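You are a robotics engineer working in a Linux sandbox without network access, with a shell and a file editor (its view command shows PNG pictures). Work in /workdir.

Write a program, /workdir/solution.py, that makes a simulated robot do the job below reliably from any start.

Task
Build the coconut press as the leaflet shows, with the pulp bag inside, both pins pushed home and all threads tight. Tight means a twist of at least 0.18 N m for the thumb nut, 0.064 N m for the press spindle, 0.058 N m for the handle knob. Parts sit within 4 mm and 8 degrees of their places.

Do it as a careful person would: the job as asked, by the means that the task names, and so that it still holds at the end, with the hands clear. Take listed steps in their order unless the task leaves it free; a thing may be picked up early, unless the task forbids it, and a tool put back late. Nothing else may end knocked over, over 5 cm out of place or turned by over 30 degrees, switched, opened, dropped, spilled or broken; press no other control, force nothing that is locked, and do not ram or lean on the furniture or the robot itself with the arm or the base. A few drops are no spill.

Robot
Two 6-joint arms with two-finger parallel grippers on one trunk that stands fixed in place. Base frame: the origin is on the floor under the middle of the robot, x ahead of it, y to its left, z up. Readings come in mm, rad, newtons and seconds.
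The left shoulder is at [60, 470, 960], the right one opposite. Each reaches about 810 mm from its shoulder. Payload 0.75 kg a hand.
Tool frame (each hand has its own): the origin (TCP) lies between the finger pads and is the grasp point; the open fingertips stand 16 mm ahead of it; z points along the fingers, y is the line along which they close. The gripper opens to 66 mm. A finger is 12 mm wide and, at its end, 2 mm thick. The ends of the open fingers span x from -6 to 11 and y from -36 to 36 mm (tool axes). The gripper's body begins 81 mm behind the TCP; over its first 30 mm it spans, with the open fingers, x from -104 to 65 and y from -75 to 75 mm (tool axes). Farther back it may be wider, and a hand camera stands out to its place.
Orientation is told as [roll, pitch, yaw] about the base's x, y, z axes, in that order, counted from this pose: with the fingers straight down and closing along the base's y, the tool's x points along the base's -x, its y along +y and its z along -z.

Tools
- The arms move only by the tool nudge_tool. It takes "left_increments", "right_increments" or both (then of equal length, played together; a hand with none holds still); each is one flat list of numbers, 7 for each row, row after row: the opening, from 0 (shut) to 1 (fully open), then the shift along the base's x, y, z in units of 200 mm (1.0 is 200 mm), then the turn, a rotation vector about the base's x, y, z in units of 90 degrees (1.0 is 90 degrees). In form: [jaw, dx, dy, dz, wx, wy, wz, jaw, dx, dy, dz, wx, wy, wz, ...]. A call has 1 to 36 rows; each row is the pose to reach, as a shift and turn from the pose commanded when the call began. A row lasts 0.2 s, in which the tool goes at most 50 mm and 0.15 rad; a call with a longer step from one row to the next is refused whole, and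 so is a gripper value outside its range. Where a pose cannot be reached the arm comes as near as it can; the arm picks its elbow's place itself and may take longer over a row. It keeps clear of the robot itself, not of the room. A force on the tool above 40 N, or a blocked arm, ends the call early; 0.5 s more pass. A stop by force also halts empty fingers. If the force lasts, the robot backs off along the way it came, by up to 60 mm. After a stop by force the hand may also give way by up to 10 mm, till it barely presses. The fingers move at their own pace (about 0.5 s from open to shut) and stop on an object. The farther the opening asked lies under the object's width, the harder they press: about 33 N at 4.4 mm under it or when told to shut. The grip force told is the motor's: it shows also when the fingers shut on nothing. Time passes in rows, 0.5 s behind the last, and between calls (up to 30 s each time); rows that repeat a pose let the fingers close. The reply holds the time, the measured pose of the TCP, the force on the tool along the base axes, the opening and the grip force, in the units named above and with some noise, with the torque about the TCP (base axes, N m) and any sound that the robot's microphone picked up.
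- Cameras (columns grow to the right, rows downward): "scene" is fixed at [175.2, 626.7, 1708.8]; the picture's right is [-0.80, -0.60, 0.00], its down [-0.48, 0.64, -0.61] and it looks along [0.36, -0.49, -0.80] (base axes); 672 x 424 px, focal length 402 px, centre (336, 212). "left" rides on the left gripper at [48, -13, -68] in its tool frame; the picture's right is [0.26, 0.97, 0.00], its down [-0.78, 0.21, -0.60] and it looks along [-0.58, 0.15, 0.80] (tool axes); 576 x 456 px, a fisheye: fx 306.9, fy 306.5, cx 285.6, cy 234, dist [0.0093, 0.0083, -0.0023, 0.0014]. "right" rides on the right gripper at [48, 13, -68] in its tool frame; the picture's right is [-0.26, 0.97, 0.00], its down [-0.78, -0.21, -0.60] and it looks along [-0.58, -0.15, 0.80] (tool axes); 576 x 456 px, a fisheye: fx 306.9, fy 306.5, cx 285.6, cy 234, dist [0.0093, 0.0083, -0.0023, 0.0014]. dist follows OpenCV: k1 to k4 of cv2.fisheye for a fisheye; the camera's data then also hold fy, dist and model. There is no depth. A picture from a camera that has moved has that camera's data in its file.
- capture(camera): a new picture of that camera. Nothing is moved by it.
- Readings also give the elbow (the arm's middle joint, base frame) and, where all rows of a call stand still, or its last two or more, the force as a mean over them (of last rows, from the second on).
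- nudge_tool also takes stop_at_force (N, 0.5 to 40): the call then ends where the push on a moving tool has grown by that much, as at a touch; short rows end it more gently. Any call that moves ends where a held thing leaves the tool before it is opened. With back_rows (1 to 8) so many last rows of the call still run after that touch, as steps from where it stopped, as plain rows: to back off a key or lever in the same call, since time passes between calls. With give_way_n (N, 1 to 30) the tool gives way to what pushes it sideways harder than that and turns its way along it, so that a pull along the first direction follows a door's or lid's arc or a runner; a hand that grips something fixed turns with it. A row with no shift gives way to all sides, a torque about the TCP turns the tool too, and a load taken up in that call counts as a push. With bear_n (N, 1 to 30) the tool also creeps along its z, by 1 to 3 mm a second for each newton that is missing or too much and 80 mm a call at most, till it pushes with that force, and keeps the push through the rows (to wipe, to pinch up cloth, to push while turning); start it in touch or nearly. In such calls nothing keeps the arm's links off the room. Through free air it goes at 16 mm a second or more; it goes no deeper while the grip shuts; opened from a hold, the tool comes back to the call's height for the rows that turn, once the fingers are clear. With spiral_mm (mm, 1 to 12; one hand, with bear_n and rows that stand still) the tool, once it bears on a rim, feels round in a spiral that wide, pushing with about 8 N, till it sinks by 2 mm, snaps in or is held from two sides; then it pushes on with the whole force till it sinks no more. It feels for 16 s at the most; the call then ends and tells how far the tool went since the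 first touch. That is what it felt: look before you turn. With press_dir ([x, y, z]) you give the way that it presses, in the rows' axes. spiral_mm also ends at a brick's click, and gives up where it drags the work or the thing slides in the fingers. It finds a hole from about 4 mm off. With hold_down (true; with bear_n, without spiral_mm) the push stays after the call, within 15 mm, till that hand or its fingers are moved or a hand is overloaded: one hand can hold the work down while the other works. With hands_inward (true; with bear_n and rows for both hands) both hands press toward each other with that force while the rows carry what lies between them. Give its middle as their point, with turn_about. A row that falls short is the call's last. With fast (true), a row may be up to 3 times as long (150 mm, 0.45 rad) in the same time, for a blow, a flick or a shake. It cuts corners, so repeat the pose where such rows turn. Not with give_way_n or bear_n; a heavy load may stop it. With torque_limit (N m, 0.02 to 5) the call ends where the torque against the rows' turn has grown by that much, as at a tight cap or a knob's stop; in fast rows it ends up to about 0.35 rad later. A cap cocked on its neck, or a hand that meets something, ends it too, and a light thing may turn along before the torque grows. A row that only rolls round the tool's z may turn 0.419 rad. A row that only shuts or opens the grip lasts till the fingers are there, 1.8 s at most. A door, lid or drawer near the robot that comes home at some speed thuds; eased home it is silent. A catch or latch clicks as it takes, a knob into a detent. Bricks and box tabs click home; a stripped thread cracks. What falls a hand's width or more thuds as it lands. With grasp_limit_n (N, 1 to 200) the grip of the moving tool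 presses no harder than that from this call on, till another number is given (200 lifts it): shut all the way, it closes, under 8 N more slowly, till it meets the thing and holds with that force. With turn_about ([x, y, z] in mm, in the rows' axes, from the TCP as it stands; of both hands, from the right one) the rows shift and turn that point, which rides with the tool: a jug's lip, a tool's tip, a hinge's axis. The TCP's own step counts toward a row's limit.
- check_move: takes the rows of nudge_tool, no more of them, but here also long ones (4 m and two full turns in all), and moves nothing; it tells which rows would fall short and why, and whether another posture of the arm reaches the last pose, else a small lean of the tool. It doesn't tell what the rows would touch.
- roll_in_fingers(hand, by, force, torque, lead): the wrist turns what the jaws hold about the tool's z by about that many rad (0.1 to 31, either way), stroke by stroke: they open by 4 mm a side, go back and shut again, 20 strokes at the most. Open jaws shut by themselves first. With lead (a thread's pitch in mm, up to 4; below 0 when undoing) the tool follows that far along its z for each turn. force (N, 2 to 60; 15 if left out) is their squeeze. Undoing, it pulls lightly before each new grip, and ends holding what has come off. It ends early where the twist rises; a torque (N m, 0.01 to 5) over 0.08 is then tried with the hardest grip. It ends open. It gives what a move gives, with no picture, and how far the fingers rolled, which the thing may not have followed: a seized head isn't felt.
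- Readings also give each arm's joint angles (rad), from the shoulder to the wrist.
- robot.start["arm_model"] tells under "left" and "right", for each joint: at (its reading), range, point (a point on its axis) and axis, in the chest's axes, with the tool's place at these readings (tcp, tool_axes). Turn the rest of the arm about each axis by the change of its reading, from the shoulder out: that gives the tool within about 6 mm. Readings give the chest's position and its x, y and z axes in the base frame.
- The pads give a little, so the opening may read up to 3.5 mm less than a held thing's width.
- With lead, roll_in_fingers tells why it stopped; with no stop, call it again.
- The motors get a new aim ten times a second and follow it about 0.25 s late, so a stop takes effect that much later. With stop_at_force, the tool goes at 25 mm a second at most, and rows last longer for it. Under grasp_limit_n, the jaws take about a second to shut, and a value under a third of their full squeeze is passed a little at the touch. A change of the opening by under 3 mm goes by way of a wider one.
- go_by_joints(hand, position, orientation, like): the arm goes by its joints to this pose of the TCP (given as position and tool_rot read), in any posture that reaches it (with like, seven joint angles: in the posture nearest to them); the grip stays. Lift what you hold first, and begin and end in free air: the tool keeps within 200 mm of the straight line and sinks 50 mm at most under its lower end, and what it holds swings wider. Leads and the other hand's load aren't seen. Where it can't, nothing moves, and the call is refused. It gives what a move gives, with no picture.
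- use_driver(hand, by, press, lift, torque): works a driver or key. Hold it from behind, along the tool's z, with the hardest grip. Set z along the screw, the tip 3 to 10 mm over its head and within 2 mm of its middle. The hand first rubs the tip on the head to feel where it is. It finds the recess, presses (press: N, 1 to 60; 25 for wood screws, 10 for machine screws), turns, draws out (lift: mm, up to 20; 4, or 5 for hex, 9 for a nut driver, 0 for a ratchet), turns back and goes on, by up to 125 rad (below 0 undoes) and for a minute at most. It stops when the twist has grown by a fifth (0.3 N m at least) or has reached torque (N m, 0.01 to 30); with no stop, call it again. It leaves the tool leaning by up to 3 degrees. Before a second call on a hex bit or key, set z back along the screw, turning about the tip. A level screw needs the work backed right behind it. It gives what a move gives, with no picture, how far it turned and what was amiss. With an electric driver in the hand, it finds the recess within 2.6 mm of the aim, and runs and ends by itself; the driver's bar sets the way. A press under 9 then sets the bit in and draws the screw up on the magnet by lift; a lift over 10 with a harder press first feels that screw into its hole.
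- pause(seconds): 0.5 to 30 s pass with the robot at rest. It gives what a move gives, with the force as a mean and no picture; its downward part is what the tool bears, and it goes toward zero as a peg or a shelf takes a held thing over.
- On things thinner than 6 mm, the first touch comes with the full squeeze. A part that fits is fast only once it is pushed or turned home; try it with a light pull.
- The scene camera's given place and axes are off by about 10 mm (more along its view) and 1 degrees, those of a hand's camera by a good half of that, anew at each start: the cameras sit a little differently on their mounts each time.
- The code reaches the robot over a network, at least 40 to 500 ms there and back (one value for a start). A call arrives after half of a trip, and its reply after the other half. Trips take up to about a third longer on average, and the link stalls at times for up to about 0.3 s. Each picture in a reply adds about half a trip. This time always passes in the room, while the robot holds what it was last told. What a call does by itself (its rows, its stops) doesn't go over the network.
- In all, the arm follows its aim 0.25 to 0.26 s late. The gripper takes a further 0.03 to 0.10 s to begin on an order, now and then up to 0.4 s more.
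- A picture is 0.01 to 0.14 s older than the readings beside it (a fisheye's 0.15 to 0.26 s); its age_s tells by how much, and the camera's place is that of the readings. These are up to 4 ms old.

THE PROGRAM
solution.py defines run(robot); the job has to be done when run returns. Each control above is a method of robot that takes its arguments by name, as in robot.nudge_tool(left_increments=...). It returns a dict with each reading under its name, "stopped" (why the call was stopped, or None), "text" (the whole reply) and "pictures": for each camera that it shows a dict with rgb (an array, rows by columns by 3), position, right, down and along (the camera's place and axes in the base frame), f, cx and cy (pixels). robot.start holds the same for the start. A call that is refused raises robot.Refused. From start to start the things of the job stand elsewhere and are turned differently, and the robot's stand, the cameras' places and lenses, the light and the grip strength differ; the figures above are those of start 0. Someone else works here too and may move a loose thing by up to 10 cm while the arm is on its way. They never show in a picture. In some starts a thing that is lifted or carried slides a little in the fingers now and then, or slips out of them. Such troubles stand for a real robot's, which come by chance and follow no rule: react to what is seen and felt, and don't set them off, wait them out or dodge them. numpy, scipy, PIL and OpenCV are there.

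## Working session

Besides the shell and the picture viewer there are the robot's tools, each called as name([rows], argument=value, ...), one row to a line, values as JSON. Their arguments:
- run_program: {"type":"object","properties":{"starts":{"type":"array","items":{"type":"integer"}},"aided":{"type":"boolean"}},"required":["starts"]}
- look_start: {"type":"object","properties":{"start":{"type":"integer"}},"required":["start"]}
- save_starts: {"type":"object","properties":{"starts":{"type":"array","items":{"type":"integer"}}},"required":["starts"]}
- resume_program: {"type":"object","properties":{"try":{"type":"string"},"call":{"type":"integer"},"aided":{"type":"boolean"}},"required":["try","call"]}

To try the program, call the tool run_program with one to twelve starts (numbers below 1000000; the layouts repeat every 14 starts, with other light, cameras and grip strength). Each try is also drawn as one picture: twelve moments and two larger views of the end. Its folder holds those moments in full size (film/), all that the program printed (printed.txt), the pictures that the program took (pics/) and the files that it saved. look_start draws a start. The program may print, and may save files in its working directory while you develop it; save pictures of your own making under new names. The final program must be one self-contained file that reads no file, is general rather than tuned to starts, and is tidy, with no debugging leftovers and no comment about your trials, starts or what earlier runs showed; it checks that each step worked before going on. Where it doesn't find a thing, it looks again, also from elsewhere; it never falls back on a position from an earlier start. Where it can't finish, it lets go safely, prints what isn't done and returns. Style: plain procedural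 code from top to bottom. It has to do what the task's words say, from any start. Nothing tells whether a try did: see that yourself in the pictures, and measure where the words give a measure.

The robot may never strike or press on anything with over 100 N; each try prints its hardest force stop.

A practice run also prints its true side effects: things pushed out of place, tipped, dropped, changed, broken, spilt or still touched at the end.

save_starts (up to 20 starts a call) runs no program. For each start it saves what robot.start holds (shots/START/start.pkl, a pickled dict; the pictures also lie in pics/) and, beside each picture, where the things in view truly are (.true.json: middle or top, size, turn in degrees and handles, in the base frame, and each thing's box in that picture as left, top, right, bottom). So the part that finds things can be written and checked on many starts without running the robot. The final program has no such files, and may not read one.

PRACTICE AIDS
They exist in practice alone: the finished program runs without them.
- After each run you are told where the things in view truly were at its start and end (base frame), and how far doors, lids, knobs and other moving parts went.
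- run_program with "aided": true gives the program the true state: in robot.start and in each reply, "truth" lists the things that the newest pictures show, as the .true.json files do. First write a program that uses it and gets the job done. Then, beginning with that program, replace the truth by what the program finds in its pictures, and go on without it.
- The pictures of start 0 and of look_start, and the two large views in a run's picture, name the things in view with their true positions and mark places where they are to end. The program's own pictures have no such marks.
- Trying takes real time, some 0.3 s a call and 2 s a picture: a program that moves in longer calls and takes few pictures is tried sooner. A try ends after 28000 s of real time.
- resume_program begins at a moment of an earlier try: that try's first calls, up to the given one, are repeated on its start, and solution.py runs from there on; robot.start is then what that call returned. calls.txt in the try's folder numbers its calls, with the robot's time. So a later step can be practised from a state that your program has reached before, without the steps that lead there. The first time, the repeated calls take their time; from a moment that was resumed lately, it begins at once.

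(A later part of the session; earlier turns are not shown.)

```bash
cd /workdir; cat src/e_move.py src/f_survey.py
```

```text
# ---------------------------------------------------------------- moving without bumping into things

FINGER_BALLS = np.array([(x, y, z, r) for xs, y, z, r in (
    ((-0.2, 3, 6.2), 1.5, 14.2, 1.8), ((-1.5, 3, 6.5), 3.2, 9, 3), ((-2.5, 6), 5.5, 1, 5), ((-5, 6), 9, -10, 7.5),
    ((-8, 7), 13, -22, 10), ((-12, 10), 15.5, -36, 11), ((-16, 0, 16), 18, -50, 12), ((-10, 10), 18, -64, 12))
    for x in xs])
HAND_BALLS = np.array([(0, y, -84, 24) for y in (-60, -30, 0, 30, 60)] + [
    (51, 14, -79, 20), (30, 10, -97, 22), (-92, 0, -114, 35), (-60, 0, -114, 34), (-10, 0, -110, 39), (0, 0, -155, 38),
    (0, 0, -200, 42)])
TRUNK = [box(181, 700, 0, 841)] + [tube(0, 108, 0, 970, SHOULDER[h][:2]) for h in HANDS]


def hand_balls(h, T, opening):
    """Centres and radii of balls that cover the hand, for a stack of tool poses."""
    finger = FINGER_BALLS + (0, min(opening, FULL_OPEN) / 2, 0, 0)
    hand = np.vstack([finger, finger * (1, -1, 1, 1), HAND_BALLS * (1, SIDE[h], 1, 1)])
    return apply(T, hand[:, :3]), hand[:, 3]


def balls(h, q, opening):
    """The same for hand and forearm, for a stack of joint angles."""
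    F = frames(h, q)
    hand, radii = hand_balls(h, F[6], opening)
    elbow, wrist = F[2][:, None, :3, 3], F[3][:, None, :3, 3]
    forearm = elbow + (wrist - elbow) * np.linspace(0, 0.85, 6)[:, None]
    return np.concatenate([hand, forearm], 1), np.r_[radii, np.full(6, 45)]


def balls_now(h):
    return balls(h, joints(h)[None], ARM[h]['width'])


def distance(points, solids):
    """Signed distance from points to the nearest of some solids."""
    nearest = np.full(points.shape[:-1], np.inf)
    for is_round, x, y, a, b, z0, z1 in solids:
        dx, dy = points[..., 0] - x, points[..., 1] - y
        r = np.hypot(dx, dy)
        sides = [np.maximum(r - b, a - r) if a else r - b] if is_round else [np.abs(dx) - a, np.abs(dy) - b]
        gaps = np.array(sides + [np.maximum(points[..., 2] - z1, z0 - points[..., 2])])
        nearest = np.minimum(nearest, norm(np.maximum(gaps, 0), axis=0) + np.minimum(gaps.max(0), 0))
    return nearest


def held(h):
    return next((name for name, part in PART.items() if part['holder'] == h), None)


def gaps_to_room(points, radii, skip=()):
    """For each set of balls, its gap to the table, the wall, the trunk and every part that stands about."""
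    gaps = [(gap - radii).min(1) for gap in (points[..., 2] - TABLE, points[..., 1] + 680, distance(points, TRUNK))]
    for name, part in PART.items():
        if name not in skip and not part['lost']:
            local = apply(inv(pose(name)), points)
            gap = norm(local, axis=-1) - shape_of(name)['radius'] - radii
            near = gap < 30
            gap[near] = distance(local[near], shape_of(name)['solids']) - np.broadcast_to(radii, gap.shape)[near]
            gaps.append(gap.min(1))
    return np.array(gaps)


def gap_between(one, other):
    (A, a), (B, b) = one, other
    square = (A * A).sum(-1)[..., None] + (B * B).sum(-1)[..., None, :] - 2 * A @ np.swapaxes(B, -1, -2)
    return (np.sqrt(np.maximum(square, 0)) - a[:, None] - b).min((-1, -2))


def clearance(h, q):
    """The least gap of the arm and its load to anything else, for a stack of joint angles."""
    points, radii = balls(h, q, ARM[h]['width'])
    load = held(h)
    if load:
        edges = shape_of(load)['edges'][::2]
        points = np.concatenate([points, apply(forward(h, q) @ PART[load]['T'], edges[:, :3])], 1)
        radii = np.r_[radii, np.abs(edges[:, 6])]
    return np.minimum(gaps_to_room(points, radii, (load,)).min(0), gap_between((points, radii), balls_now(OTHER[h])))


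def strain(h, T):
    """How awkward tool poses are for the arm; infinite where it cannot take them."""
    q, far = inverse(h, T)
    margin = np.concatenate([np.minimum(q - JOINT_LOW, JOINT_HIGH - q) / 0.12, (REACH - far[..., None]) / 14], -1)
    return np.where(margin.min(-1) > 0, np.exp(-np.maximum(margin, 0)).sum(-1) + 0.03 * (q[..., 3] ** 2), np.inf)


def effort(h, T, opening, skip=(), overlap=2.):
    """The strain of a stack of tool poses, and a cost for coming near things."""
    cost = strain(h, T)
    fine = np.isfinite(cost)
    if fine.any():
        gaps = gaps_to_room(*balls(h, inverse(h, T[fine])[0], opening), skip)
        nearness = (np.exp(-np.maximum(gaps, 0) / 4) + 3 * np.maximum(-gaps, 0)).sum(0)
        cost[fine] += np.where(gaps.min(0) > -overlap, nearness, np.inf)
    return cost


def blindness(h, T, name, ease=8):
    """A cost for tool poses from which little of a part falls in the free part of the picture."""
    X = apply(inv(T @ camera_mount(h, np.zeros(6))) @ pose(name), shape_of(name)['edges'][::7, :3])
    across, down = np.abs(np.arctan2(X[..., 0], X[..., 2])), np.arctan2(X[..., 1], X[..., 2])
    return 5 * np.exp(-ease * np.mean((across < 0.9) & (down > -0.72) & (down < 0.35 * across - 0.1), axis=-1))


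def find_route(h, start, end):
    """Joint angles to go through so as to keep clear; near its ends the way may be as tight as they are."""
    ends = np.array([start, end])
    tips, gaps, random = forward(h, ends)[:, :3, 3], clearance(h, ends), RIG['random']

    def is_free(a, b, slope):
        q = np.linspace(a, b, int(np.abs((b - a) * (45, 45, 35, 20, 20, 12)).max()) + 3)
        needed = gaps - 1.5 + slope * norm(forward(h, q)[:, None, :3, 3] - tips, axis=-1)
        return np.all(clearance(h, q) > np.minimum(needed.min(1), 170 * slope))

    def raised(q, rise, scatter):
        T = forward(h, q)
        inward = (SHOULDER[h] - T[:3, 3]) * (1, 1, 0)
        ways = np.array([UP, inward / norm(inward), -T[:3, 2], random.normal(size=3)])
        T = shift(rise * ((1, 0.25, 0, 0) + scatter * random.random(4) * (-1, 1, 1, 1)) @ ways) @ T
        return np.clip(inverse(h, T)[0], JOINT_LOW + (0, 0, 0.35, 0, 0, 0), JOINT_HIGH)

    trees = [[start]], [[end]]
    for attempt in range(-1, 600):
        slope, side = 0.13 if attempt < 200 else 0.06, attempt % 2
        if attempt >= 0:
            branch = trees[side][random.integers(len(trees[side])) * (attempt > 7)]
            q = raised(branch[-1], (40, 80, 130, 190)[attempt // 2 % 4], attempt > 7)
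            q = q + (ends[1 - side] - q) * random.random(6) * (len(branch) > 1)
            if not is_free(branch[-1], q, slope):
                continue
            trees[side].append(branch + [q])
        for other in sorted(trees[1 - side], key=lambda branch: norm(branch[-1] - trees[side][-1][-1]))[:3]:
            if is_free(trees[side][-1][-1], other[-1], slope):
                return (trees[side][-1] + other[::-1])[::1 - 2 * side]
    raise Failed('there is no free way for the %s arm' % h)


def travel(h, T):
    """Bring the tool to a pose through free air. Friction in a stretched arm can pass for a force, so it tries twice."""
    for _ in range(2):
        route = find_route(h, joints(h), inverse(h, T)[0])
        if send(h, np.vstack([joint_line(h, a, b, 0.7 if held(h) else 1) for a, b in zip(route, route[1:])]), 0.1):
            return
    raise Failed('the %s arm was stopped on its way' % h)


def glide(h, T, step=10., touching=False):
    """Move the tool along a straight line; where it is meant to touch something, a stop is no failure."""
    for _ in range(3):
        start = tool(h)
        twist = twist_between(start, T)
        count = int(max(norm(twist[:3]), 150 * norm(twist[3:])) / step) + 2
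        poses = np.array([twisted(start, twist * share) for share in np.r_[np.arange(1, count) / (count - 0.7), 1]])
        if send(h, inverse(h, poses)[0], 0 if touching else 0.15) or touching or norm((T - tool(h))[:3, 3]) < 4:
            return
    raise Failed('the %s arm was stopped' % h)


def trim(h, local, target, tolerance=0.5, loose_axis=(0, 0, 0)):
    """Bring a point that rides with the tool to its target: each big joint is urged harder till it creeps there."""
    urge, weight = np.full((3, 6), 0.75), np.eye(3) - 0.65 * np.outer(loose_axis, loose_axis)
    for attempt in range(10):
        point, q = at(tool(h), local), ARM[h]['read']
        miss, J = weight @ (target - point), weight @ jacobian(h, joints(h), point)[:3]
        note('  trim', target - point)  #DEV
        if norm(miss) < tolerance * (1 + attempt / 10):
            return
        steps = [np.linalg.lstsq(np.r_[J * (*use, 0, 0, 0), 25 * np.eye(6)], np.r_[miss, np.zeros(6)], rcond=None)[0].round(6)
                 for use in np.ndindex(2, 2, 2)][1:]
        step = min(steps, key=lambda step: norm(miss - J @ step) + 0.25 * np.count_nonzero(step))
        way, used = np.sign(step), (np.sign(step).astype(int), np.arange(6))
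        rest = q + lead(h, q, 0)
        kept = rest + np.clip(inverse(h, ARM[h]['command'])[0] - rest, -JOINT_FRICTION / 2, JOINT_FRICTION / 2)
        push = np.where(way, q + step + lead(h, q, way * urge[used]), kept)
        play(h, [push, push, np.where(way, rest + step / 2, kept)])
        short = way * (q + step - ARM[h]['read']) / (lead(h, q, 1) - lead(h, q, 0))
        urge[used] += np.clip(0.7 * short, -0.3, 0.25) + 0.05 * np.sign(short)


def park(h):
    if norm(tool(h)[:3, 3] - (260, -430 * SIDE[h], 1050)) > 30:
        travel(h, tool_pose((260, -430 * SIDE[h], 1050), 0, 0))


def view_poses(point, far, tilts):
    """Tool poses that have the point in the free part of the picture, at about that distance from the fingers."""
    heading, tilt, roll = np.meshgrid(np.arange(0, 360, 30), tilts, np.arange(0, 360, 45))
    return tool_pose(point, *(DEG * np.array([heading, tilt, roll]).reshape(3, -1))) @ shift((0.25 * far - 10, 0, -far))


def sameness(poses, pics):
    return sum(2 * np.exp(-norm(poses[:, :3, :3] - pic['tool'][:3, :3], axis=(1, 2)))
               + 2 * np.exp(-3 * norm(poses[:, :3, 2] - pic['tool'][:3, 2], axis=1)) for pic in pics)


def look_at(point, far, hands=HANDS, unlike=()):
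    """A picture of the point from an easy pose that differs from those of the given pictures."""
    poses = view_poses(point, far, (0, 15, 30, 45))
    costs = np.array([effort(h, poses, ARM[h]['width']) + effort(h, shift((0, 0, -15)) @ poses, FULL_OPEN)
                      + sameness(poses, unlike) + 2 * (1 + poses[:, 2, 2]) for h in hands])
    k, best = np.unravel_index(costs.argmin(), costs.shape)
    if not np.isfinite(costs.min()):
        raise Failed('no camera can be brought there')
    park(OTHER[hands[k]])
    travel(hands[k], poses[best])
    return snap(hands[k])


def side_views(h, point, names):
    """Two unlike poses from which this hand sees the named parts while the other hand works at the point."""
    poses = np.vstack([view_poses(point, far, (40, 55, 70, 85)) for far in (110, 150, 200)])
    cost = effort(h, shift(-20 * UP) @ poses, FULL_OPEN) + norm(poses[:, :3, 3] - point, axis=1) / 60
    poses, cost = poses[np.isfinite(cost)], cost[np.isfinite(cost)]
    q = inverse(h, poses)[0]
    cost += sum(blindness(h, poses, name, 4) for name in names) + (poses[:, 2, 2] + 0.55) ** 2
    cost[(gap_between(balls(h, q, FULL_OPEN), balls_now(OTHER[h])) < 55) | (clearance(h, q) < 25)] = np.inf
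    views = []
    while len(views) < 2 and np.isfinite(cost).any():
        views.append(poses[cost.argmin()])
        eyes = (at(poses, (48, 0, -68)) - point)[:, :2]
        cost += 4 * (eyes @ eyes[cost.argmin()] / norm(eyes, axis=1) / norm(eyes[cost.argmin()])) ** 2
    return views[::-1]


# ---------------------------------------------------------------- getting to know the table

SURVEY = [(330, -250, 1040, 0, 0, 0), (290, -70, 1010, 10, -10, 0), (420, -100, 1000, 70, 8, -25),
          (550, -120, 1010, 35, 22, -10), (550, -280, 1010, 0, 5, 0), (540, -450, 1010, 0, 0, -15),
          (400, -460, 1010, 90, -15, -90), (270, -470, 980, 0, -12, 0), (390, -420, 1000, 90, 22, 0),
          (580, -340, 1010, 0, 18, 160), (500, -110, 1010, 40, 25, 150), (350, -190, 960, 90, 0, 0)]
BY_SIZE = ['leaflet', 'pan', 'dish', 'barrel', 'bar', 'disc', 'bag', 'sieve', 'cup', 'handle', 'column 1', 'column 2',
           'pin 1', 'pin 2', 'nut 1', 'nut 2', 'knob', 'spindle', 'washer 1', 'washer 2']
SURE = 0.43


def survey(hands=HANDS):
    """Pictures of the whole table; the list above is for the right hand, and is mirrored for the left."""
    pics = []
    for h in hands:
        park(OTHER[h])
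        for x, y, z, heading, tilt, roll in SURVEY:
            T = tool_pose((x, SIDE[h] * y, z), SIDE[h] * heading * DEG, tilt * DEG, SIDE[h] * roll * DEG)
            if clearance(h, inverse(h, T[None])[0])[0] > 20:
                travel(h, T)
                pics.append(snap(h))
    return pics


def balance_colours(pics):
    """Take each camera's colour cast from the wood of the boards."""
    grid = np.stack(np.meshgrid(np.arange(-150, 151, 10), np.arange(-130, 131, 10), 10), -1).reshape(-1, 3)
    points = np.vstack([apply(pose(name), grid) for name in ('rack', 'board')])
    for h in HANDS:
        own = [(pic, pixels(pic, points)) for pic in pics if pic['hand'] == h]
        light = np.log(np.vstack([sample(pic['rgb'], uv)[sample(pic['clear'], uv)] for pic, uv in own]) + 8.)
        cast = np.median(light - light[:, 1:2], axis=0) - (0.21, 0, -0.33)
        ARM[h]['gain'] = np.exp(-1.07 * cast)
        for pic, _ in own:
            pic['rgb'] = balanced(pic['rgb'], ARM[h]['gain'])


def circle_base(pics):
    """Pictures of the base from several sides, with each hand."""
    middle, views = guesses(pics, 'base', np.eye(4), 1)[0][:3, 3] + 30 * UP, []
    put('unknown', shift((560, -380, TABLE)), np.zeros(6))
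    for h in HANDS[::-1]:
        own = []
        for far in (215, 200, 200, 190, 190):
            own.append(look_at(middle, far, (h,), own))
            observe(own[-1], 'fingers')
        views += own
    PART['unknown']['lost'] = True
    return views


def find_base(views):
    """Find the base in each picture by itself; how the findings differ tells the arms' errors."""
    cov, findings = np.diag([6, 6, 7, 0.03, 0.03, 0.04]) ** 2, []
    for pic in views:
        attend(pic)
        fits = [fit([pic], 'base', T @ turn(2, yaw), cov) for T in guesses([pic], 'base', np.eye(4), 2) for yaw in (0, np.pi)]
        T, _, match = fit([pic], 'base', max(fits, key=lambda result: result[2])[0], cov / 4)
        findings.append((match, pic, inv(pic['camera']) @ T))
    findings = ranked(findings)
    note('base', np.array([f[0] for f in findings]) * 10)  #DEV
    match, pic, seen = findings[0]
    if match < 0.55:
        raise Failed('the base was not found')
    put('base', levelled(pic['camera'] @ seen, TABLE), 12 * FLAT)
    for match, pic, seen in findings:
        attend(pic)
        observe(pic, 'base', 0.58, seen if match > 0.62 else None)


def yaw_of(T):
    return np.arctan2(T[1, 0], T[0, 0])


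def levelled(T, height):
    return shift((*T[:2, 3], height)) @ turn(2, yaw_of(T))


def review(pics, names, least=0.55):
    for pic in pics:
        attend(pic)
        for name in names:
            observe(pic, name, least)
    for pic in pics:
        attend(pic)
    return pics


def find_boards(pics):
    review(pics, [])
    wood = plan_view(pics, TABLE + 10, lambda rgb: likeness(rgb, 'wood')[..., None])[..., 0]
    outline = np.pad(np.pad(np.zeros((152, 132)), 4, constant_values=1), 4, constant_values=-1)
    for name, side in (('rack', -1), ('board', 1)):
        score = cv2.filter2D(wood * (side * MAP[..., 1] > 0), -1, outline, borderType=cv2.BORDER_CONSTANT)
        put(name, shift((*MAP.reshape(-1, 2)[score.argmax()] - CELL / 2, TABLE)), 5 * FLAT)
    review(pics, ['rack', 'board'], 0.62)
    FILTER['cov'] *= 4
    review(pics, ['fingers', 'base', 'rack', 'board'])


def calibrate():
    """Learn both arms' errors from the fingers, the base and the two boards. Gives the pictures taken."""
    for h in HANDS:
        park(h)
        for opening in (25, 45, FULL_OPEN):
            set_jaw(h, opening)
            observe(snap(h), 'fingers')
    pics = survey()
    views = circle_base(pics)
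    find_base(views)
    pics = views + sorted(pics, key=lambda pic: norm(pic['camera'][:2, 3] - pose('base')[:2, 3]))
    find_boards(pics)
    balance_colours(pics)
    return pics


def rests_of(name, fallen=False):
    """The ways in which a part may rest on a level place."""
    rests = {'leaflet': [turn(1, 30 * DEG)],
             'pin': [shift((50, 0, 15)) @ turn(1, -90 * DEG), shift((50, 0, 2)) @ turn(1, -81 * DEG)][:1 + fallen],
             'column': [np.eye(4), shift((90, 0, 7)) @ turn(1, -90 * DEG)][:1 + fallen],
             'spindle': [np.eye(4), shift((45, 0, 8)) @ turn(1, -84 * DEG)]}
    return rests.get(name.split()[0], [np.eye(4)])


def with_hole_found(pics, name, T):
    """A column's pose, turned by a quarter if need be: its faces mirror the wood, but its cross hole looks grey."""
    def greyness(U):
        faces = [(pic, *in_sight(pic, name, U, line((0, y, 21), (0, y, 48), 16)[:, :3])) for pic in pics for y in (-7.3, 7.3)]
        tints = [np.log(sample(pic['rgb'], uv) + 8.) @ (-1, 0, 1) for pic, _, uv, seen in faces if seen[5:].all()]
        return sum(tint[:8].max() - tint[8:].max() for tint in tints) + 0.4 * abs(U[:3, 1] @ pose('rack')[:3, 0])

    note('hole', greyness(T), greyness(T @ turn(2, np.pi / 2)))  #DEV
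    return max(T, T @ turn(2, np.pi / 2), key=greyness)


def glance(point, count):
    """Pictures of a place from several sides."""
    pics = []
    for _ in range(count):
        pics.append(steadied(look_at(point, 170, [h for h in HANDS if not held(h)], pics)))
    return pics


def look_round(name, poses):
    """Search close pictures for a part, at and round the given poses. Gives the best score and pose."""
    pics = glance(at(poses[0], shape_of(name)['paint'].mean(0)), 4)
    found = search(pics, name, rests_of(name, True), poses[0][:3, 3]) + [judge(pics, name, T) for T in poses]
    score, T = ranked(found)[0]
    note('LOCATE', name, score, T[:3, 3], T[2, 2])  #DEV
    return score, with_hole_found(pics, name, T) if name.startswith('column') else T, pics


def locate(name, poses=(), pics=None):
    """Find a part: round the given poses, else all over the table, with a close look at the likeliest places."""
    found = [look_round(name, poses)] if len(poses) else [(0,)]
    if found[0][0] < SURE:
        pics = pics or review(survey(), ['rack', 'board', 'base'])
        for score, T in search(pics, name, rests_of(name, True))[:3]:
            if ranked(found)[0][0] < SURE and score > 0.22 and min(norm(T[:3, 3] - SHOULDER[h]) for h in HANDS) < 820:
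                found.append(look_round(name, [T]))
    if ranked(found)[0][0] < (SURE if name.startswith('washer') else 0.3):
        PART[name].update(lost=name != 'base' and not PART[name]['built'], doubt=False)
        return False
    _, T, pics = ranked(found)[0]
    if name == 'base':
        change = levelled(T, TABLE) @ inv(pose(name))
        for part in [PART[name]] + [part for part in PART.values() if part['built']]:
            part.update(T=change @ part['T'], doubt=False)
        slacken(name, 3)
        review(pics, ['rack', 'board', 'base'])
    else:
        put(name, T, LOOSE)
    return True


def take_stock():
    """Find all parts, and look closely at those that are in doubt. One that lies hidden is sought when it is needed."""
    pics, unsure = calibrate(), []
    for name in BY_SIZE:
        score, T = search(pics, name, rests_of(name))[0]
        put(name, with_hole_found(pics, name, T) if name.startswith('column') else T, LOOSE)
        PART[name]['lost'] = score < 0.25
        if score < SURE and name != 'leaflet':
            note('STOCK', name, score)  #DEV
            unsure.append(name)
    for name in unsure:
        locate(name, pics=review(pics, []))
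    RIG['swapped'] = bool(pose('base')[0, 0] > 0)
```

```bash
cd /workdir; cat src/g_hold.py
```

```text
# ---------------------------------------------------------------- choosing a grasp, and taking hold

BACK_OFF = 45.
ROUND, TWOFOLD, ONE_WAY = np.arange(0, 360, 15), (0, 180), (0,)
STEEP, ANY_TILT = np.arange(-45, 46, 5), np.arange(-70, 71, 5)


def hold(point, heading, width, cost=0., lean=0):
    """point: where the fingertips' lowest corner goes. lean: how far the fingers close off level. In degrees."""
    return shift(point) @ turn(2, heading * DEG) @ turn(0, lean * DEG), width, cost


def rim(radius, z, wall, angles=(90,), cost=0.):
    return [hold((radius * np.cos(a * DEG), radius * np.sin(a * DEG), z), a + way, wall, cost)
            for a in angles for way in (-90, 90)]


# For each kind: the turns that leave it alike, the tilts of the tool, the squeeze in N, and the holds.
HOLDS = {
    'base': (ONE_WAY, STEEP, 200, [hold((*c, 32), a, 30) for c in SOCKETS for a in (0, 90, 180, 270)]),
    'column': (TWOFOLD, np.arange(-100, 101, 10), 200,
               [hold((0, 0, z), a, 14, abs(z - 70) / 60) for z in (52, 70, 90, 110, 122) for a in (0, 90)]),
    'pin': (ROUND, np.r_[-140:-19:5, 20:141:5], 200, [hold((0, 0, z), 0, 16, abs(z - 44) / 15) for z in (35, 44, 49)]),
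    'cup': (ROUND, ANY_TILT, 15, [hold((0, 0, 16), 0, 53)] + rim(26, 16, 1.5, cost=1.5)),
    'sieve': (ROUND, ANY_TILT, 15, [hold((0, 0, 11), 0, 56.2)] + rim(26.5, 12, 3.2, cost=1)),
    'pan': (ONE_WAY, STEEP, 200, rim(57.4, 8, 1.8, range(-45, 226, 15))),
    'dish': (ROUND, STEEP, 200, rim(51.75, 15, 1.5)),
    'barrel': (ROUND, STEEP, 200, rim(46.45, 52, 1.7)),
    'bag': (ROUND, ANY_TILT, 200, [hold((0, 0, 42), 0, 16)]),
    'disc': (ROUND, ANY_TILT, 200, [hold((0, 0, 22), 0, 32)]),
    'bar': (TWOFOLD, ANY_TILT, 200, [hold((x, 0, 2.5 + 0.3 * abs(lean)), 0, 30, (x / 25) ** 2 + abs(lean) / 4, lean)
                                     for x in range(-45, 46, 15) for lean in (-15, -8, 0, 8, 15)]),
    'washer': (ROUND, ANY_TILT, 20, [hold((0, 0, 0.7), 0, 21.6)]),
    'nut': (ROUND, ANY_TILT, 200, [hold((0, 0, 2), 0, 27.4)]),
    'spindle': (ROUND, np.arange(-130, 131, 5), 200,
                [hold((0, 0, 47), 0, 26.2), hold((0, 0, 52), 0, 26.2, 0.5), hold((0, 0, 22), 0, 13.8, 1.5)]),
    'handle': (TWOFOLD, ANY_TILT, 200, [hold((0, 0, 1.5), 0, 23.4)] + [
        hold((x, 0, 1.5 + 0.2 * abs(lean)), 0, 14, abs(x) / 50 + abs(lean) / 4, lean)
        for x in (-45, -25, 25, 45) for lean in (-15, 0, 15)]),
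    'knob': (ROUND, ANY_TILT, 200, [hold((0, 0, 3), 0, 24)]),
}


def grasps(name):
    """Tool poses in the part's frame, by like turn and by grasp, with each grasp's width and cost."""
    kind = name.split()[0]
    turns, tilts, _, holds = HOLDS[kind]
    places, widths, costs = zip(*holds)
    tilts = tilts * DEG
    rise = np.outer((16 - PAD[2]) * np.abs(np.cos(tilts)) + 5 * np.abs(np.sin(tilts)), UP)
    poses = np.vstack([place @ tool_pose(rise, 0, tilts) @ shift(-PAD) for place in places])
    slant = {'pin': 0.2 * (tilts > 0), 'column': 1.5 * np.cos(tilts - 0.1) ** 4}.get(kind, np.minimum(2.5 * tilts ** 2, 4))
    return turn(2, np.multiply(turns, DEG))[:, None] @ poses, np.repeat(widths, len(tilts)), np.add.outer(costs, slant).ravel()


def gape(width):
    return min(width + 13, FULL_OPEN)


def backed(T, far, upward=True):
    """Tool poses drawn back, and up in the plane between the fingers."""
    way = upward * (UP - T[..., :3, 1] * T[..., 2:3, 1]) - T[..., :3, 2]
    return shift(far * way / (norm(way, axis=-1, keepdims=True) + 1e-9)) @ T


def grasp_costs(h, name, T, lift, watch=None):
    """The cost of each grasp for coming to the part at that pose, and for moving it from there by lift."""
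    poses, widths, _ = grasps(name)
    costs, part = np.zeros(poses.shape[:2]), PART[name]
    PART[name] = dict(part, T=T, holder=None, lost=False)
    for width in set(widths):
        tools = (T @ poses[:, widths == width]).reshape(-1, 4, 4)
        cost = effort(h, tools, width + 7)
        for share, U, opening, skip in ((0.5, backed(tools, 12), gape(width), ()), (0.5, backed(tools, BACK_OFF), gape(width), ()),
                                        (0.3, shift(lift / 2) @ tools, width, (name,)), (0.5, shift(lift) @ tools, width, (name,))):
            fine = np.isfinite(cost)
            cost[fine] += share * effort(h, U[fine], opening, skip)
        if watch:
            cost[fine] += blindness(h, shift(0.8 * lift) @ tools[fine], watch)
        costs[:, widths == width] = cost.reshape(len(poses), -1)
    PART[name] = part
    return costs


def reach_for(h, name, grasp, width, tolerance=1.):
    """Bring the open fingers round the part, looking at it on the way."""
    set_jaw(h, max(gape(width), 40))
    expected, upward = pose(name) @ grasp, not held(OTHER[h])
    travel(h, backed(expected, BACK_OFF, upward))
    for far in (BACK_OFF, 17):
        if far < BACK_OFF:
            set_jaw(h, gape(width))
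            glide(h, backed(pose(name) @ grasp, far, upward))
        if not spot(sight(h), name, far / 25, far / 10) and far == BACK_OFF:
            PART['base']['doubt'], PART[name]['doubt'] = PART[name]['built'], not PART[name]['holder']
            raise Failed('the %s is not where it was' % name)
        if norm(at(pose(name) @ grasp, PAD) - at(expected, PAD)) > 12:
            raise Failed('the %s has moved' % name)
    T = pose(name) @ grasp
    glide(h, T, 5)
    trim(h, PAD, at(T, PAD), tolerance)


def grip(h, name, grasp, width):
    """Shut the fingers on the part, which settles between them."""
    off = twist_between(np.eye(4), inv(tool(h) @ shift(PAD)) @ pose(name) @ grasp @ shift(PAD)) * (1, 0, 1, 0, 1, 0)
    set_jaw(h, 0, HOLDS[name.split()[0]][2])
    note('grip', name, ARM[h]['width'], width, off[:3])  #DEV
    if not -4.5 < ARM[h]['width'] - width < 3:
        let_go(h, width)
        PART[name]['doubt'] = True
        raise Failed('the fingers missed the %s' % name)
    put(name, twisted(shift(PAD), off) @ shift(-PAD) @ inv(grasp), (0.3, 0.3, 0.3, 0, 0, 0), h)
    loosen(name, np.array([0.7, 1.3 * (width < 5), 0.7, 0.02, 0.03, 0.02]) + abs(grasp[2, 1]) * np.array([6, 6, 6, 0.6, 0, 0.5]), PAD)
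    PART[name].update(width=ARM[h]['width'], built=False)


def lose(name):
    put(name, pose(name), LOOSE)
    PART[name].update(lost=True, doubt=True)
    raise Failed('the %s slipped out of the fingers' % name)


def check_hold(h):
    """Look at the part in the fingers, in which it may have slid. Gives the picture."""
    name, pic = held(h), sight(h)
    if ARM[h]['width'] < PART[name]['width'] - 4 or not spot(pic, name, 1.5, 4):
        lose(name)
    return pic


def let_go(h, width, far=BACK_OFF):
    """Open the fingers and draw them back."""
    if held(h):
        put(held(h), pose(held(h)), LOOSE * (0.5, 0.5, 0.5, 0.3, 0.3, 0.3))
    T, upward = tool(h), not held(OTHER[h])
    set_jaw(h, width + 8)
    glide(h, backed(T, 18, upward), 5)
    set_jaw(h, max(gape(width), 30))
    glide(h, backed(T, far, upward))


def pick(h, name, grasp, width):
    park(OTHER[h])
    reach_for(h, name, grasp, width)
    grip(h, name, grasp, width)
    T, (aside, along, _) = tool(h), misfit(name) if PART[name]['tries'] else (np.inf,) * 3
    way = seats(name)[0][:3, 2] * max(FITS[name.split()[0]][0] + 18 - along, 15) if aside < 8 else 43 * UP
    for far in np.linspace(0, norm(way), 4 if name.startswith('column') or aside < 8 else 2)[1:]:
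        glide(h, shift(far * way / norm(way)) @ T, 6, True)
    check_hold(h)


def best_grasp(name, start, goals, lift, watch=None):
    """The cheapest hand and grasp to take the part from start to one of the goals: cost, hand, grasp and width."""
    poses, widths, own = grasps(name)
    options = []
    for h in HANDS:
        cost = grasp_costs(h, name, start, 45 * UP) + own
        if np.isfinite(cost).any():
            cost = cost + np.min([grasp_costs(h, name, goal, lift, watch).min(0) for goal in goals], axis=0)
        i, k = np.unravel_index(cost.argmin(), cost.shape)
        options.append((cost[i, k], h, poses[i, k], widths[k]))
    note('grasp', name, [(o[1], round(float(o[0]), 1), round(np.arccos(-o[2][2, 2]) / DEG)) for o in options])  #DEV
    return min(options, key=lambda option: option[0])


def free_spots(name, keep_out=()):
    """Level places with room for the part and the fingers, those that both hands reach easily first."""
    floor, size = ground(MAP), norm(shape_of(name)['edges'][:, :2], axis=1).max()
    patch = cv2.getStructuringElement(cv2.MORPH_ELLIPSE, (2 * int(size / CELL) + 9,) * 2)
    level = (cv2.dilate(floor, patch) == cv2.erode(floor, patch)) & (MAP[..., 0] > table_front() + size + 12)
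    spots = np.dstack([MAP, floor])[::4, ::4][level[::4, ::4]]
    room = np.full(len(spots), np.inf)
    for other, T in [(n, pose(n)) for n, part in PART.items() if n != name and not part['lost']] + list(keep_out):
        solids = shape_of(other)['solids'][other in ('rack', 'board'):]
        room = np.minimum(room, distance(apply(inv(T), spots), solids - (0, 0, 0, 0, 0, 80, 0)) - size)
    cost = np.max([norm(spots - SHOULDER[h], axis=1) for h in HANDS], axis=0) + 4 * np.maximum(35 - room, 0)
    cost[room < 12] = np.inf
    out = []
    while len(out) < 5 and np.isfinite(cost.min()):
        out.append(shift(spots[cost.argmin()]))
        cost[norm(spots - out[-1][:3, 3], axis=1) < 45] = np.inf
    return out


def table_front():
    return pose('rack')[0, 3] - 200


def plan_hand_over(name, goals, lift, watch):
    """A grasp for each hand, and a pose in the air at which the part goes from the one to the other."""
    poses, widths, own = grasps(name)
    meetings = np.tile(np.eye(4), (900, 1, 1))
    meetings[:, :3, :3] = Rotation.random(900, random_state=1).as_matrix()
    meetings = shift((330, 0, 1020)) @ meetings @ shift(-at(poses, PAD).mean((0, 1)))
    behind = np.hstack([at(poses[0], (3, 0, z)) for z in (9, -20)])
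    behind[:, [0, 3]] *= len(poses) < 3
    crowding = 4 * np.exp(-norm(behind[:, None] - behind, axis=-1) / 30)
    best = (np.inf,)
    for h in HANDS:
        first = grasp_costs(h, name, pose(name), 45 * UP) + own
        second = np.min([grasp_costs(OTHER[h], name, goal, lift, watch).min(0) for goal in goals], axis=0) + own
        pairs = first.min(0)[:, None] + second
        for k, m in zip(*np.unravel_index(np.argsort(pairs + crowding, axis=None)[:500], pairs.shape)):
            if pairs[k, m] + 1.5 >= best[0]:
                continue
            giving = poses[first[:, k].argmin(), k]
            gaps = np.min([gap_between(hand_balls(h, backed(giving, a, False)[None], widths[k] + 8),
                                       hand_balls(OTHER[h], backed(poses[:, m], b, False), gape(widths[m]) + b / 3))
                           for a, b in ((0, 0), (25, 0), (0, 20), (0, BACK_OFF))], axis=0)
            for j in np.argsort(-gaps)[:min(np.sum(gaps > 3), 3)]:
                both = (h, giving), (OTHER[h], poses[j, m])
                cost = pairs[k, m] + 4 * np.exp(-gaps[j] / 7) + sum(
                    strain(hand, backed(meetings @ grasp, far, False)) / 2 + 0.2 * (1 + (meetings @ grasp)[:, 2, 2]) ** 2
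                    for hand, grasp in both for far in (0, BACK_OFF))
                for i in np.argsort(cost)[:5]:
                    arms = [balls(hand, inverse(hand, meetings[i:i + 1] @ grasp)[0], 30) for hand, grasp in both]
                    if cost[i] < best[0] and min(gaps_to_room(*arm, (name,)).min() for arm in arms) > 25 and gap_between(*arms) > -3:
                        best = cost[i], h, giving, widths[k], meetings[i], poses[j, m], widths[m]
                        note('  meet', cost[i], gaps[j], at(giving, PAD), giving[:3, 2], at(poses[j, m], PAD), poses[j, m][:3, 2])  #DEV
    return best


def hand_over(name, h, giving, first_width, meeting, taking, width):
    pick(h, name, giving, first_width)
    travel(h, meeting @ inv(PART[name]['T']))
    check_hold(h)
    reach_for(OTHER[h], name, taking, width)
    grip(OTHER[h], name, taking, width)
    let_go(h, first_width)
    park(h)
    check_hold(OTHER[h])
```

```bash
cd /workdir; cat src/h_fit.py
```

```text
# ---------------------------------------------------------------- putting parts in their places

# For each kind: how far it goes into its place, by how many degrees it may be rocked there, and the parts that guide it.
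FITS = {'column': (39, 3, ['base']), 'pin': (35.5, 4, ['base']), 'cup': (3, 4, ['base']), 'sieve': (10, 4, ['base']),
        'pan': (8, 4, ['base']), 'dish': (15, 3, ['base']), 'barrel': (23, 3, ['base']), 'bag': (68, 4, ['barrel']),
        'disc': (29, 6, ['barrel']), 'bar': (40, 1, ['column 1', 'column 2']), 'washer': (22, 12, ['column #']),
        'nut': (16, 12, ['column #']), 'spindle': (24, 8, ['bar']), 'handle': (24, 10, ['spindle']), 'knob': (11, 12, ['spindle', 'handle'])}
# For each threaded kind: its pitch, the squeeze in N for turning it, and the twist in N m that it is given.
THREADS = {'nut': (1.25, 26, 0.29), 'spindle': (4, 14, 0.14), 'knob': (1, 14, 0.13)}
LEAD_IN = 6.5


def hover(h, find_goals, depth, guides, watched=False, to_turn=False):
    """Hold the part just outside its place, lined up by pictures of it and of the guides. Gives the goal."""
    name = held(h)
    turns = turn(2, DEG * np.array(HOLDS[name.split()[0]][0]))

    def tools(height):
        return (np.array(find_goals())[:, None] @ turns @ shift(height * UP) @ inv(PART[name]['T'])).reshape(-1, 4, 4)

    def look(pic, *steps):
        spot(pic, name, 0.5)
        return any([pic['base']] + [spot(pic, guide, *steps) for guide in guides if guide != 'base'])

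    cost = sum(effort(h, T, ARM[h]['width'] + 6, (name,), 7) for T in (tools(1), tools(depth + 20), backed(tools(0), 20)))
    cost += blindness(h, tools(depth + 10), 'base') * (guides == ['base'])
    if not np.isfinite(cost.min()):
        raise Failed('the %s cannot be put in as it is held' % name)
    k = widest_arc(cost)[1] if to_turn else cost.argmin()
    travel(h, tools(depth + 20)[k])
    seen = look(check_hold(h), 1, 3)
    glide(h, tools(depth + 9)[k], 5)
    views = side_views(OTHER[h], at(find_goals()[0], depth * UP / 2), guides + [name]) if watched else []
    for view in views:
        travel(OTHER[h], view)
        seen |= look(sight(OTHER[h]), 0.5, 2)
    if guides and not seen:
        PART['base']['doubt'] = True
        raise Failed('the place for the %s was not seen' % name)
    eye = OTHER[h] if views else h
    if not views:
        look(sight(eye), 0.5)
    glide(h, tools(depth + 4)[k], 5)
    for _ in range(1 + watched):
        look(sight(eye), 0.2)
        trim(h, PART[name]['T'][:3, 3], (tools(depth + 3)[k] @ PART[name]['T'])[:3, 3], 0.5, find_goals()[0][:3, 2])
        note('  lined', twist_between(tools(depth + 3)[k], tool(h)) / np.repeat([1, DEG], 3))  #DEV
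    return tools(0)[k] @ PART[name]['T']


def offset(h, goal):
    """Where the held part is, in the frame of its goal."""
    return at(inv(goal), pose(held(h))[:3, 3])


def wiggle(h, goal, radius, push):
    """Rub the part round in a spiral and rock it about its axis, while leaning on it."""
    name, share = held(h), np.linspace(0, 1, 30)
    size = np.minimum(1.5 * share + 0.15, np.minimum(1, 6 * (1 - share)))
    path = np.c_[radius * size * np.cos(19 * share), radius * size * np.sin(19 * share), np.full(30, offset(h, goal)[2] - push)]
    rock = FITS[name.split()[0]][1] * DEG * np.sqrt(radius / 2.2) * np.sin(4 * np.pi * share)
    poses = goal @ shift(path) @ turn(2, rock) @ inv(PART[name]['T'])
    send(h, np.vstack([joints(h), inverse(h, poses[np.isfinite(strain(h, poses))])[0]]))


def slide_in(h, goal, push=4., slack=1.2, stride=7.):
    """Lower the held part along its axis till it is home, and wiggle it where it sticks."""
    stuck = 0
    while True:
        before = offset(h, goal)[2]
        aim = max(before - stride, -push)
        glide(h, goal @ shift(aim * UP) @ inv(PART[held(h)]['T']), 2.5, True)
        after = offset(h, goal)[2]
        note('  slide', offset(h, goal), aim)  #DEV
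        if after < slack and aim < -push / 2:
            return
        if before - after < 0.35 * (before - aim):
            stuck += 1
            if stuck > 4:
                raise Failed('the %s does not go in' % held(h))
            wiggle(h, goal, 0.6 + 0.8 * stuck, push + stuck)
            note('  wiggled', offset(h, goal))  #DEV


def widest_arc(costs):
    """Among costs round a circle, the best run for a clockwise stroke: its worth, first index and number of steps."""
    worth = np.array([np.cumsum(1 - np.roll(costs[::-1], first + 1)[:21] / 4) for first in range(len(costs))])
    first, steps = np.unravel_index(worth.argmax(), worth.shape)
    return worth.max(), first, steps


def swing(h, centre, grasp, start, end, drop=0., step=0.135, **limits):
    """Carry the tool round the upright axis through centre, from one angle to another. Tells whether it got there."""
    shares = np.linspace(0, 1, int(abs(end - start) / step) + 2)[1:]
    poses = shift(centre - np.outer(drop * shares, UP)) @ turn(2, start + (end - start) * shares) @ grasp
    return send(h, inverse(h, poses)[0], **limits)


def best_stroke(name, heights):
    """The hand, grasp and angles that turn the standing part farthest at each of the heights."""
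    poses, widths, own = grasps(name)
    options, part = [], PART[name]
    for h in HANDS:
        costs = []
        for height in heights:
            PART[name] = dict(part, T=shift((*part['T'][:2, 3], height)))
            costs.append(effort(h, (PART[name]['T'] @ poses).reshape(-1, 4, 4), gape(widths[0]), (name,)).reshape(poses.shape[:2]))
        for k, cost in enumerate(np.max(costs, axis=0).T):
            worth, first, steps = widest_arc(cost)
            options.append((worth - own[k], h, poses[0, k], widths[k], ROUND[first] * DEG, (ROUND[first] - ROUND[steps]) * DEG))
    PART[name] = part
    return max(options, key=lambda option: option[0])[1:]


def start_thread(h, goal):
    """Slide the held part onto its thread and give it a first turn."""
    name = held(h)
    grasp, start = inv(PART[name]['T']), yaw_of(goal)
    free = np.isfinite(effort(h, goal @ turn(2, -ROUND * DEG) @ grasp, ARM[h]['width'] + 8, (name,), 7))
    slide_in(h, goal, 4, 2.5)
    swing(h, pose(name)[:3, 3] - 3 * UP, grasp, start, start - ROUND[np.clip(np.argmin(np.r_[free, False]) - 2, 1, 12)] * DEG, 1)
    note('  started', offset(h, goal), np.argmin(free), twist_on(h))  #DEV


def twist_on(h):
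    """The twist against a clockwise turn about the upright, as the last joint feels it with little friction."""
    return forward(h, ARM[h]['read'])[:3, 2] @ RIG['reply'][h + '_moment'] / tool(h)[2, 2]


def stroke(h, name, grasp, start, end, slack):
    """Grip the part and turn it, in short steps once the slack is used up. Gives the angle reached and whether it is tight."""
    pitch, squeeze, wanted = THREADS[name.split()[0]]
    centre, angle, twists = pose(name)[:3, 3], start, [0, 0]
    set_jaw(h, 0, squeeze)
    while angle > end + 0.02 and min(twists[-2:]) < wanted:
        step = min(0.05 if twists[-1] > 0.6 * wanted else max(slack * 2 * np.pi / pitch - start + angle, 0.27), angle - end)
        drop = pitch * step / (2 * np.pi)
        free = swing(h, centre - 1.5 * UP, grasp, angle, angle - step, drop)
        centre, angle = centre - drop * UP, angle - step
        twists.append(twist_on(h))
        off = twist_between(shift(centre) @ turn(2, angle) @ grasp, tool(h))
        note('    step', step, twists[-1], off[:3], off[5] / DEG, ARM[h]['width'])  #DEV
        if not free or norm(off[:2]) > 3.5:
            return start + 0.3 - (start + 0.3 - yaw_of(tool(h) @ inv(grasp))) % (2 * np.pi), False
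    return angle, min(twists[-2:]) >= wanted
```

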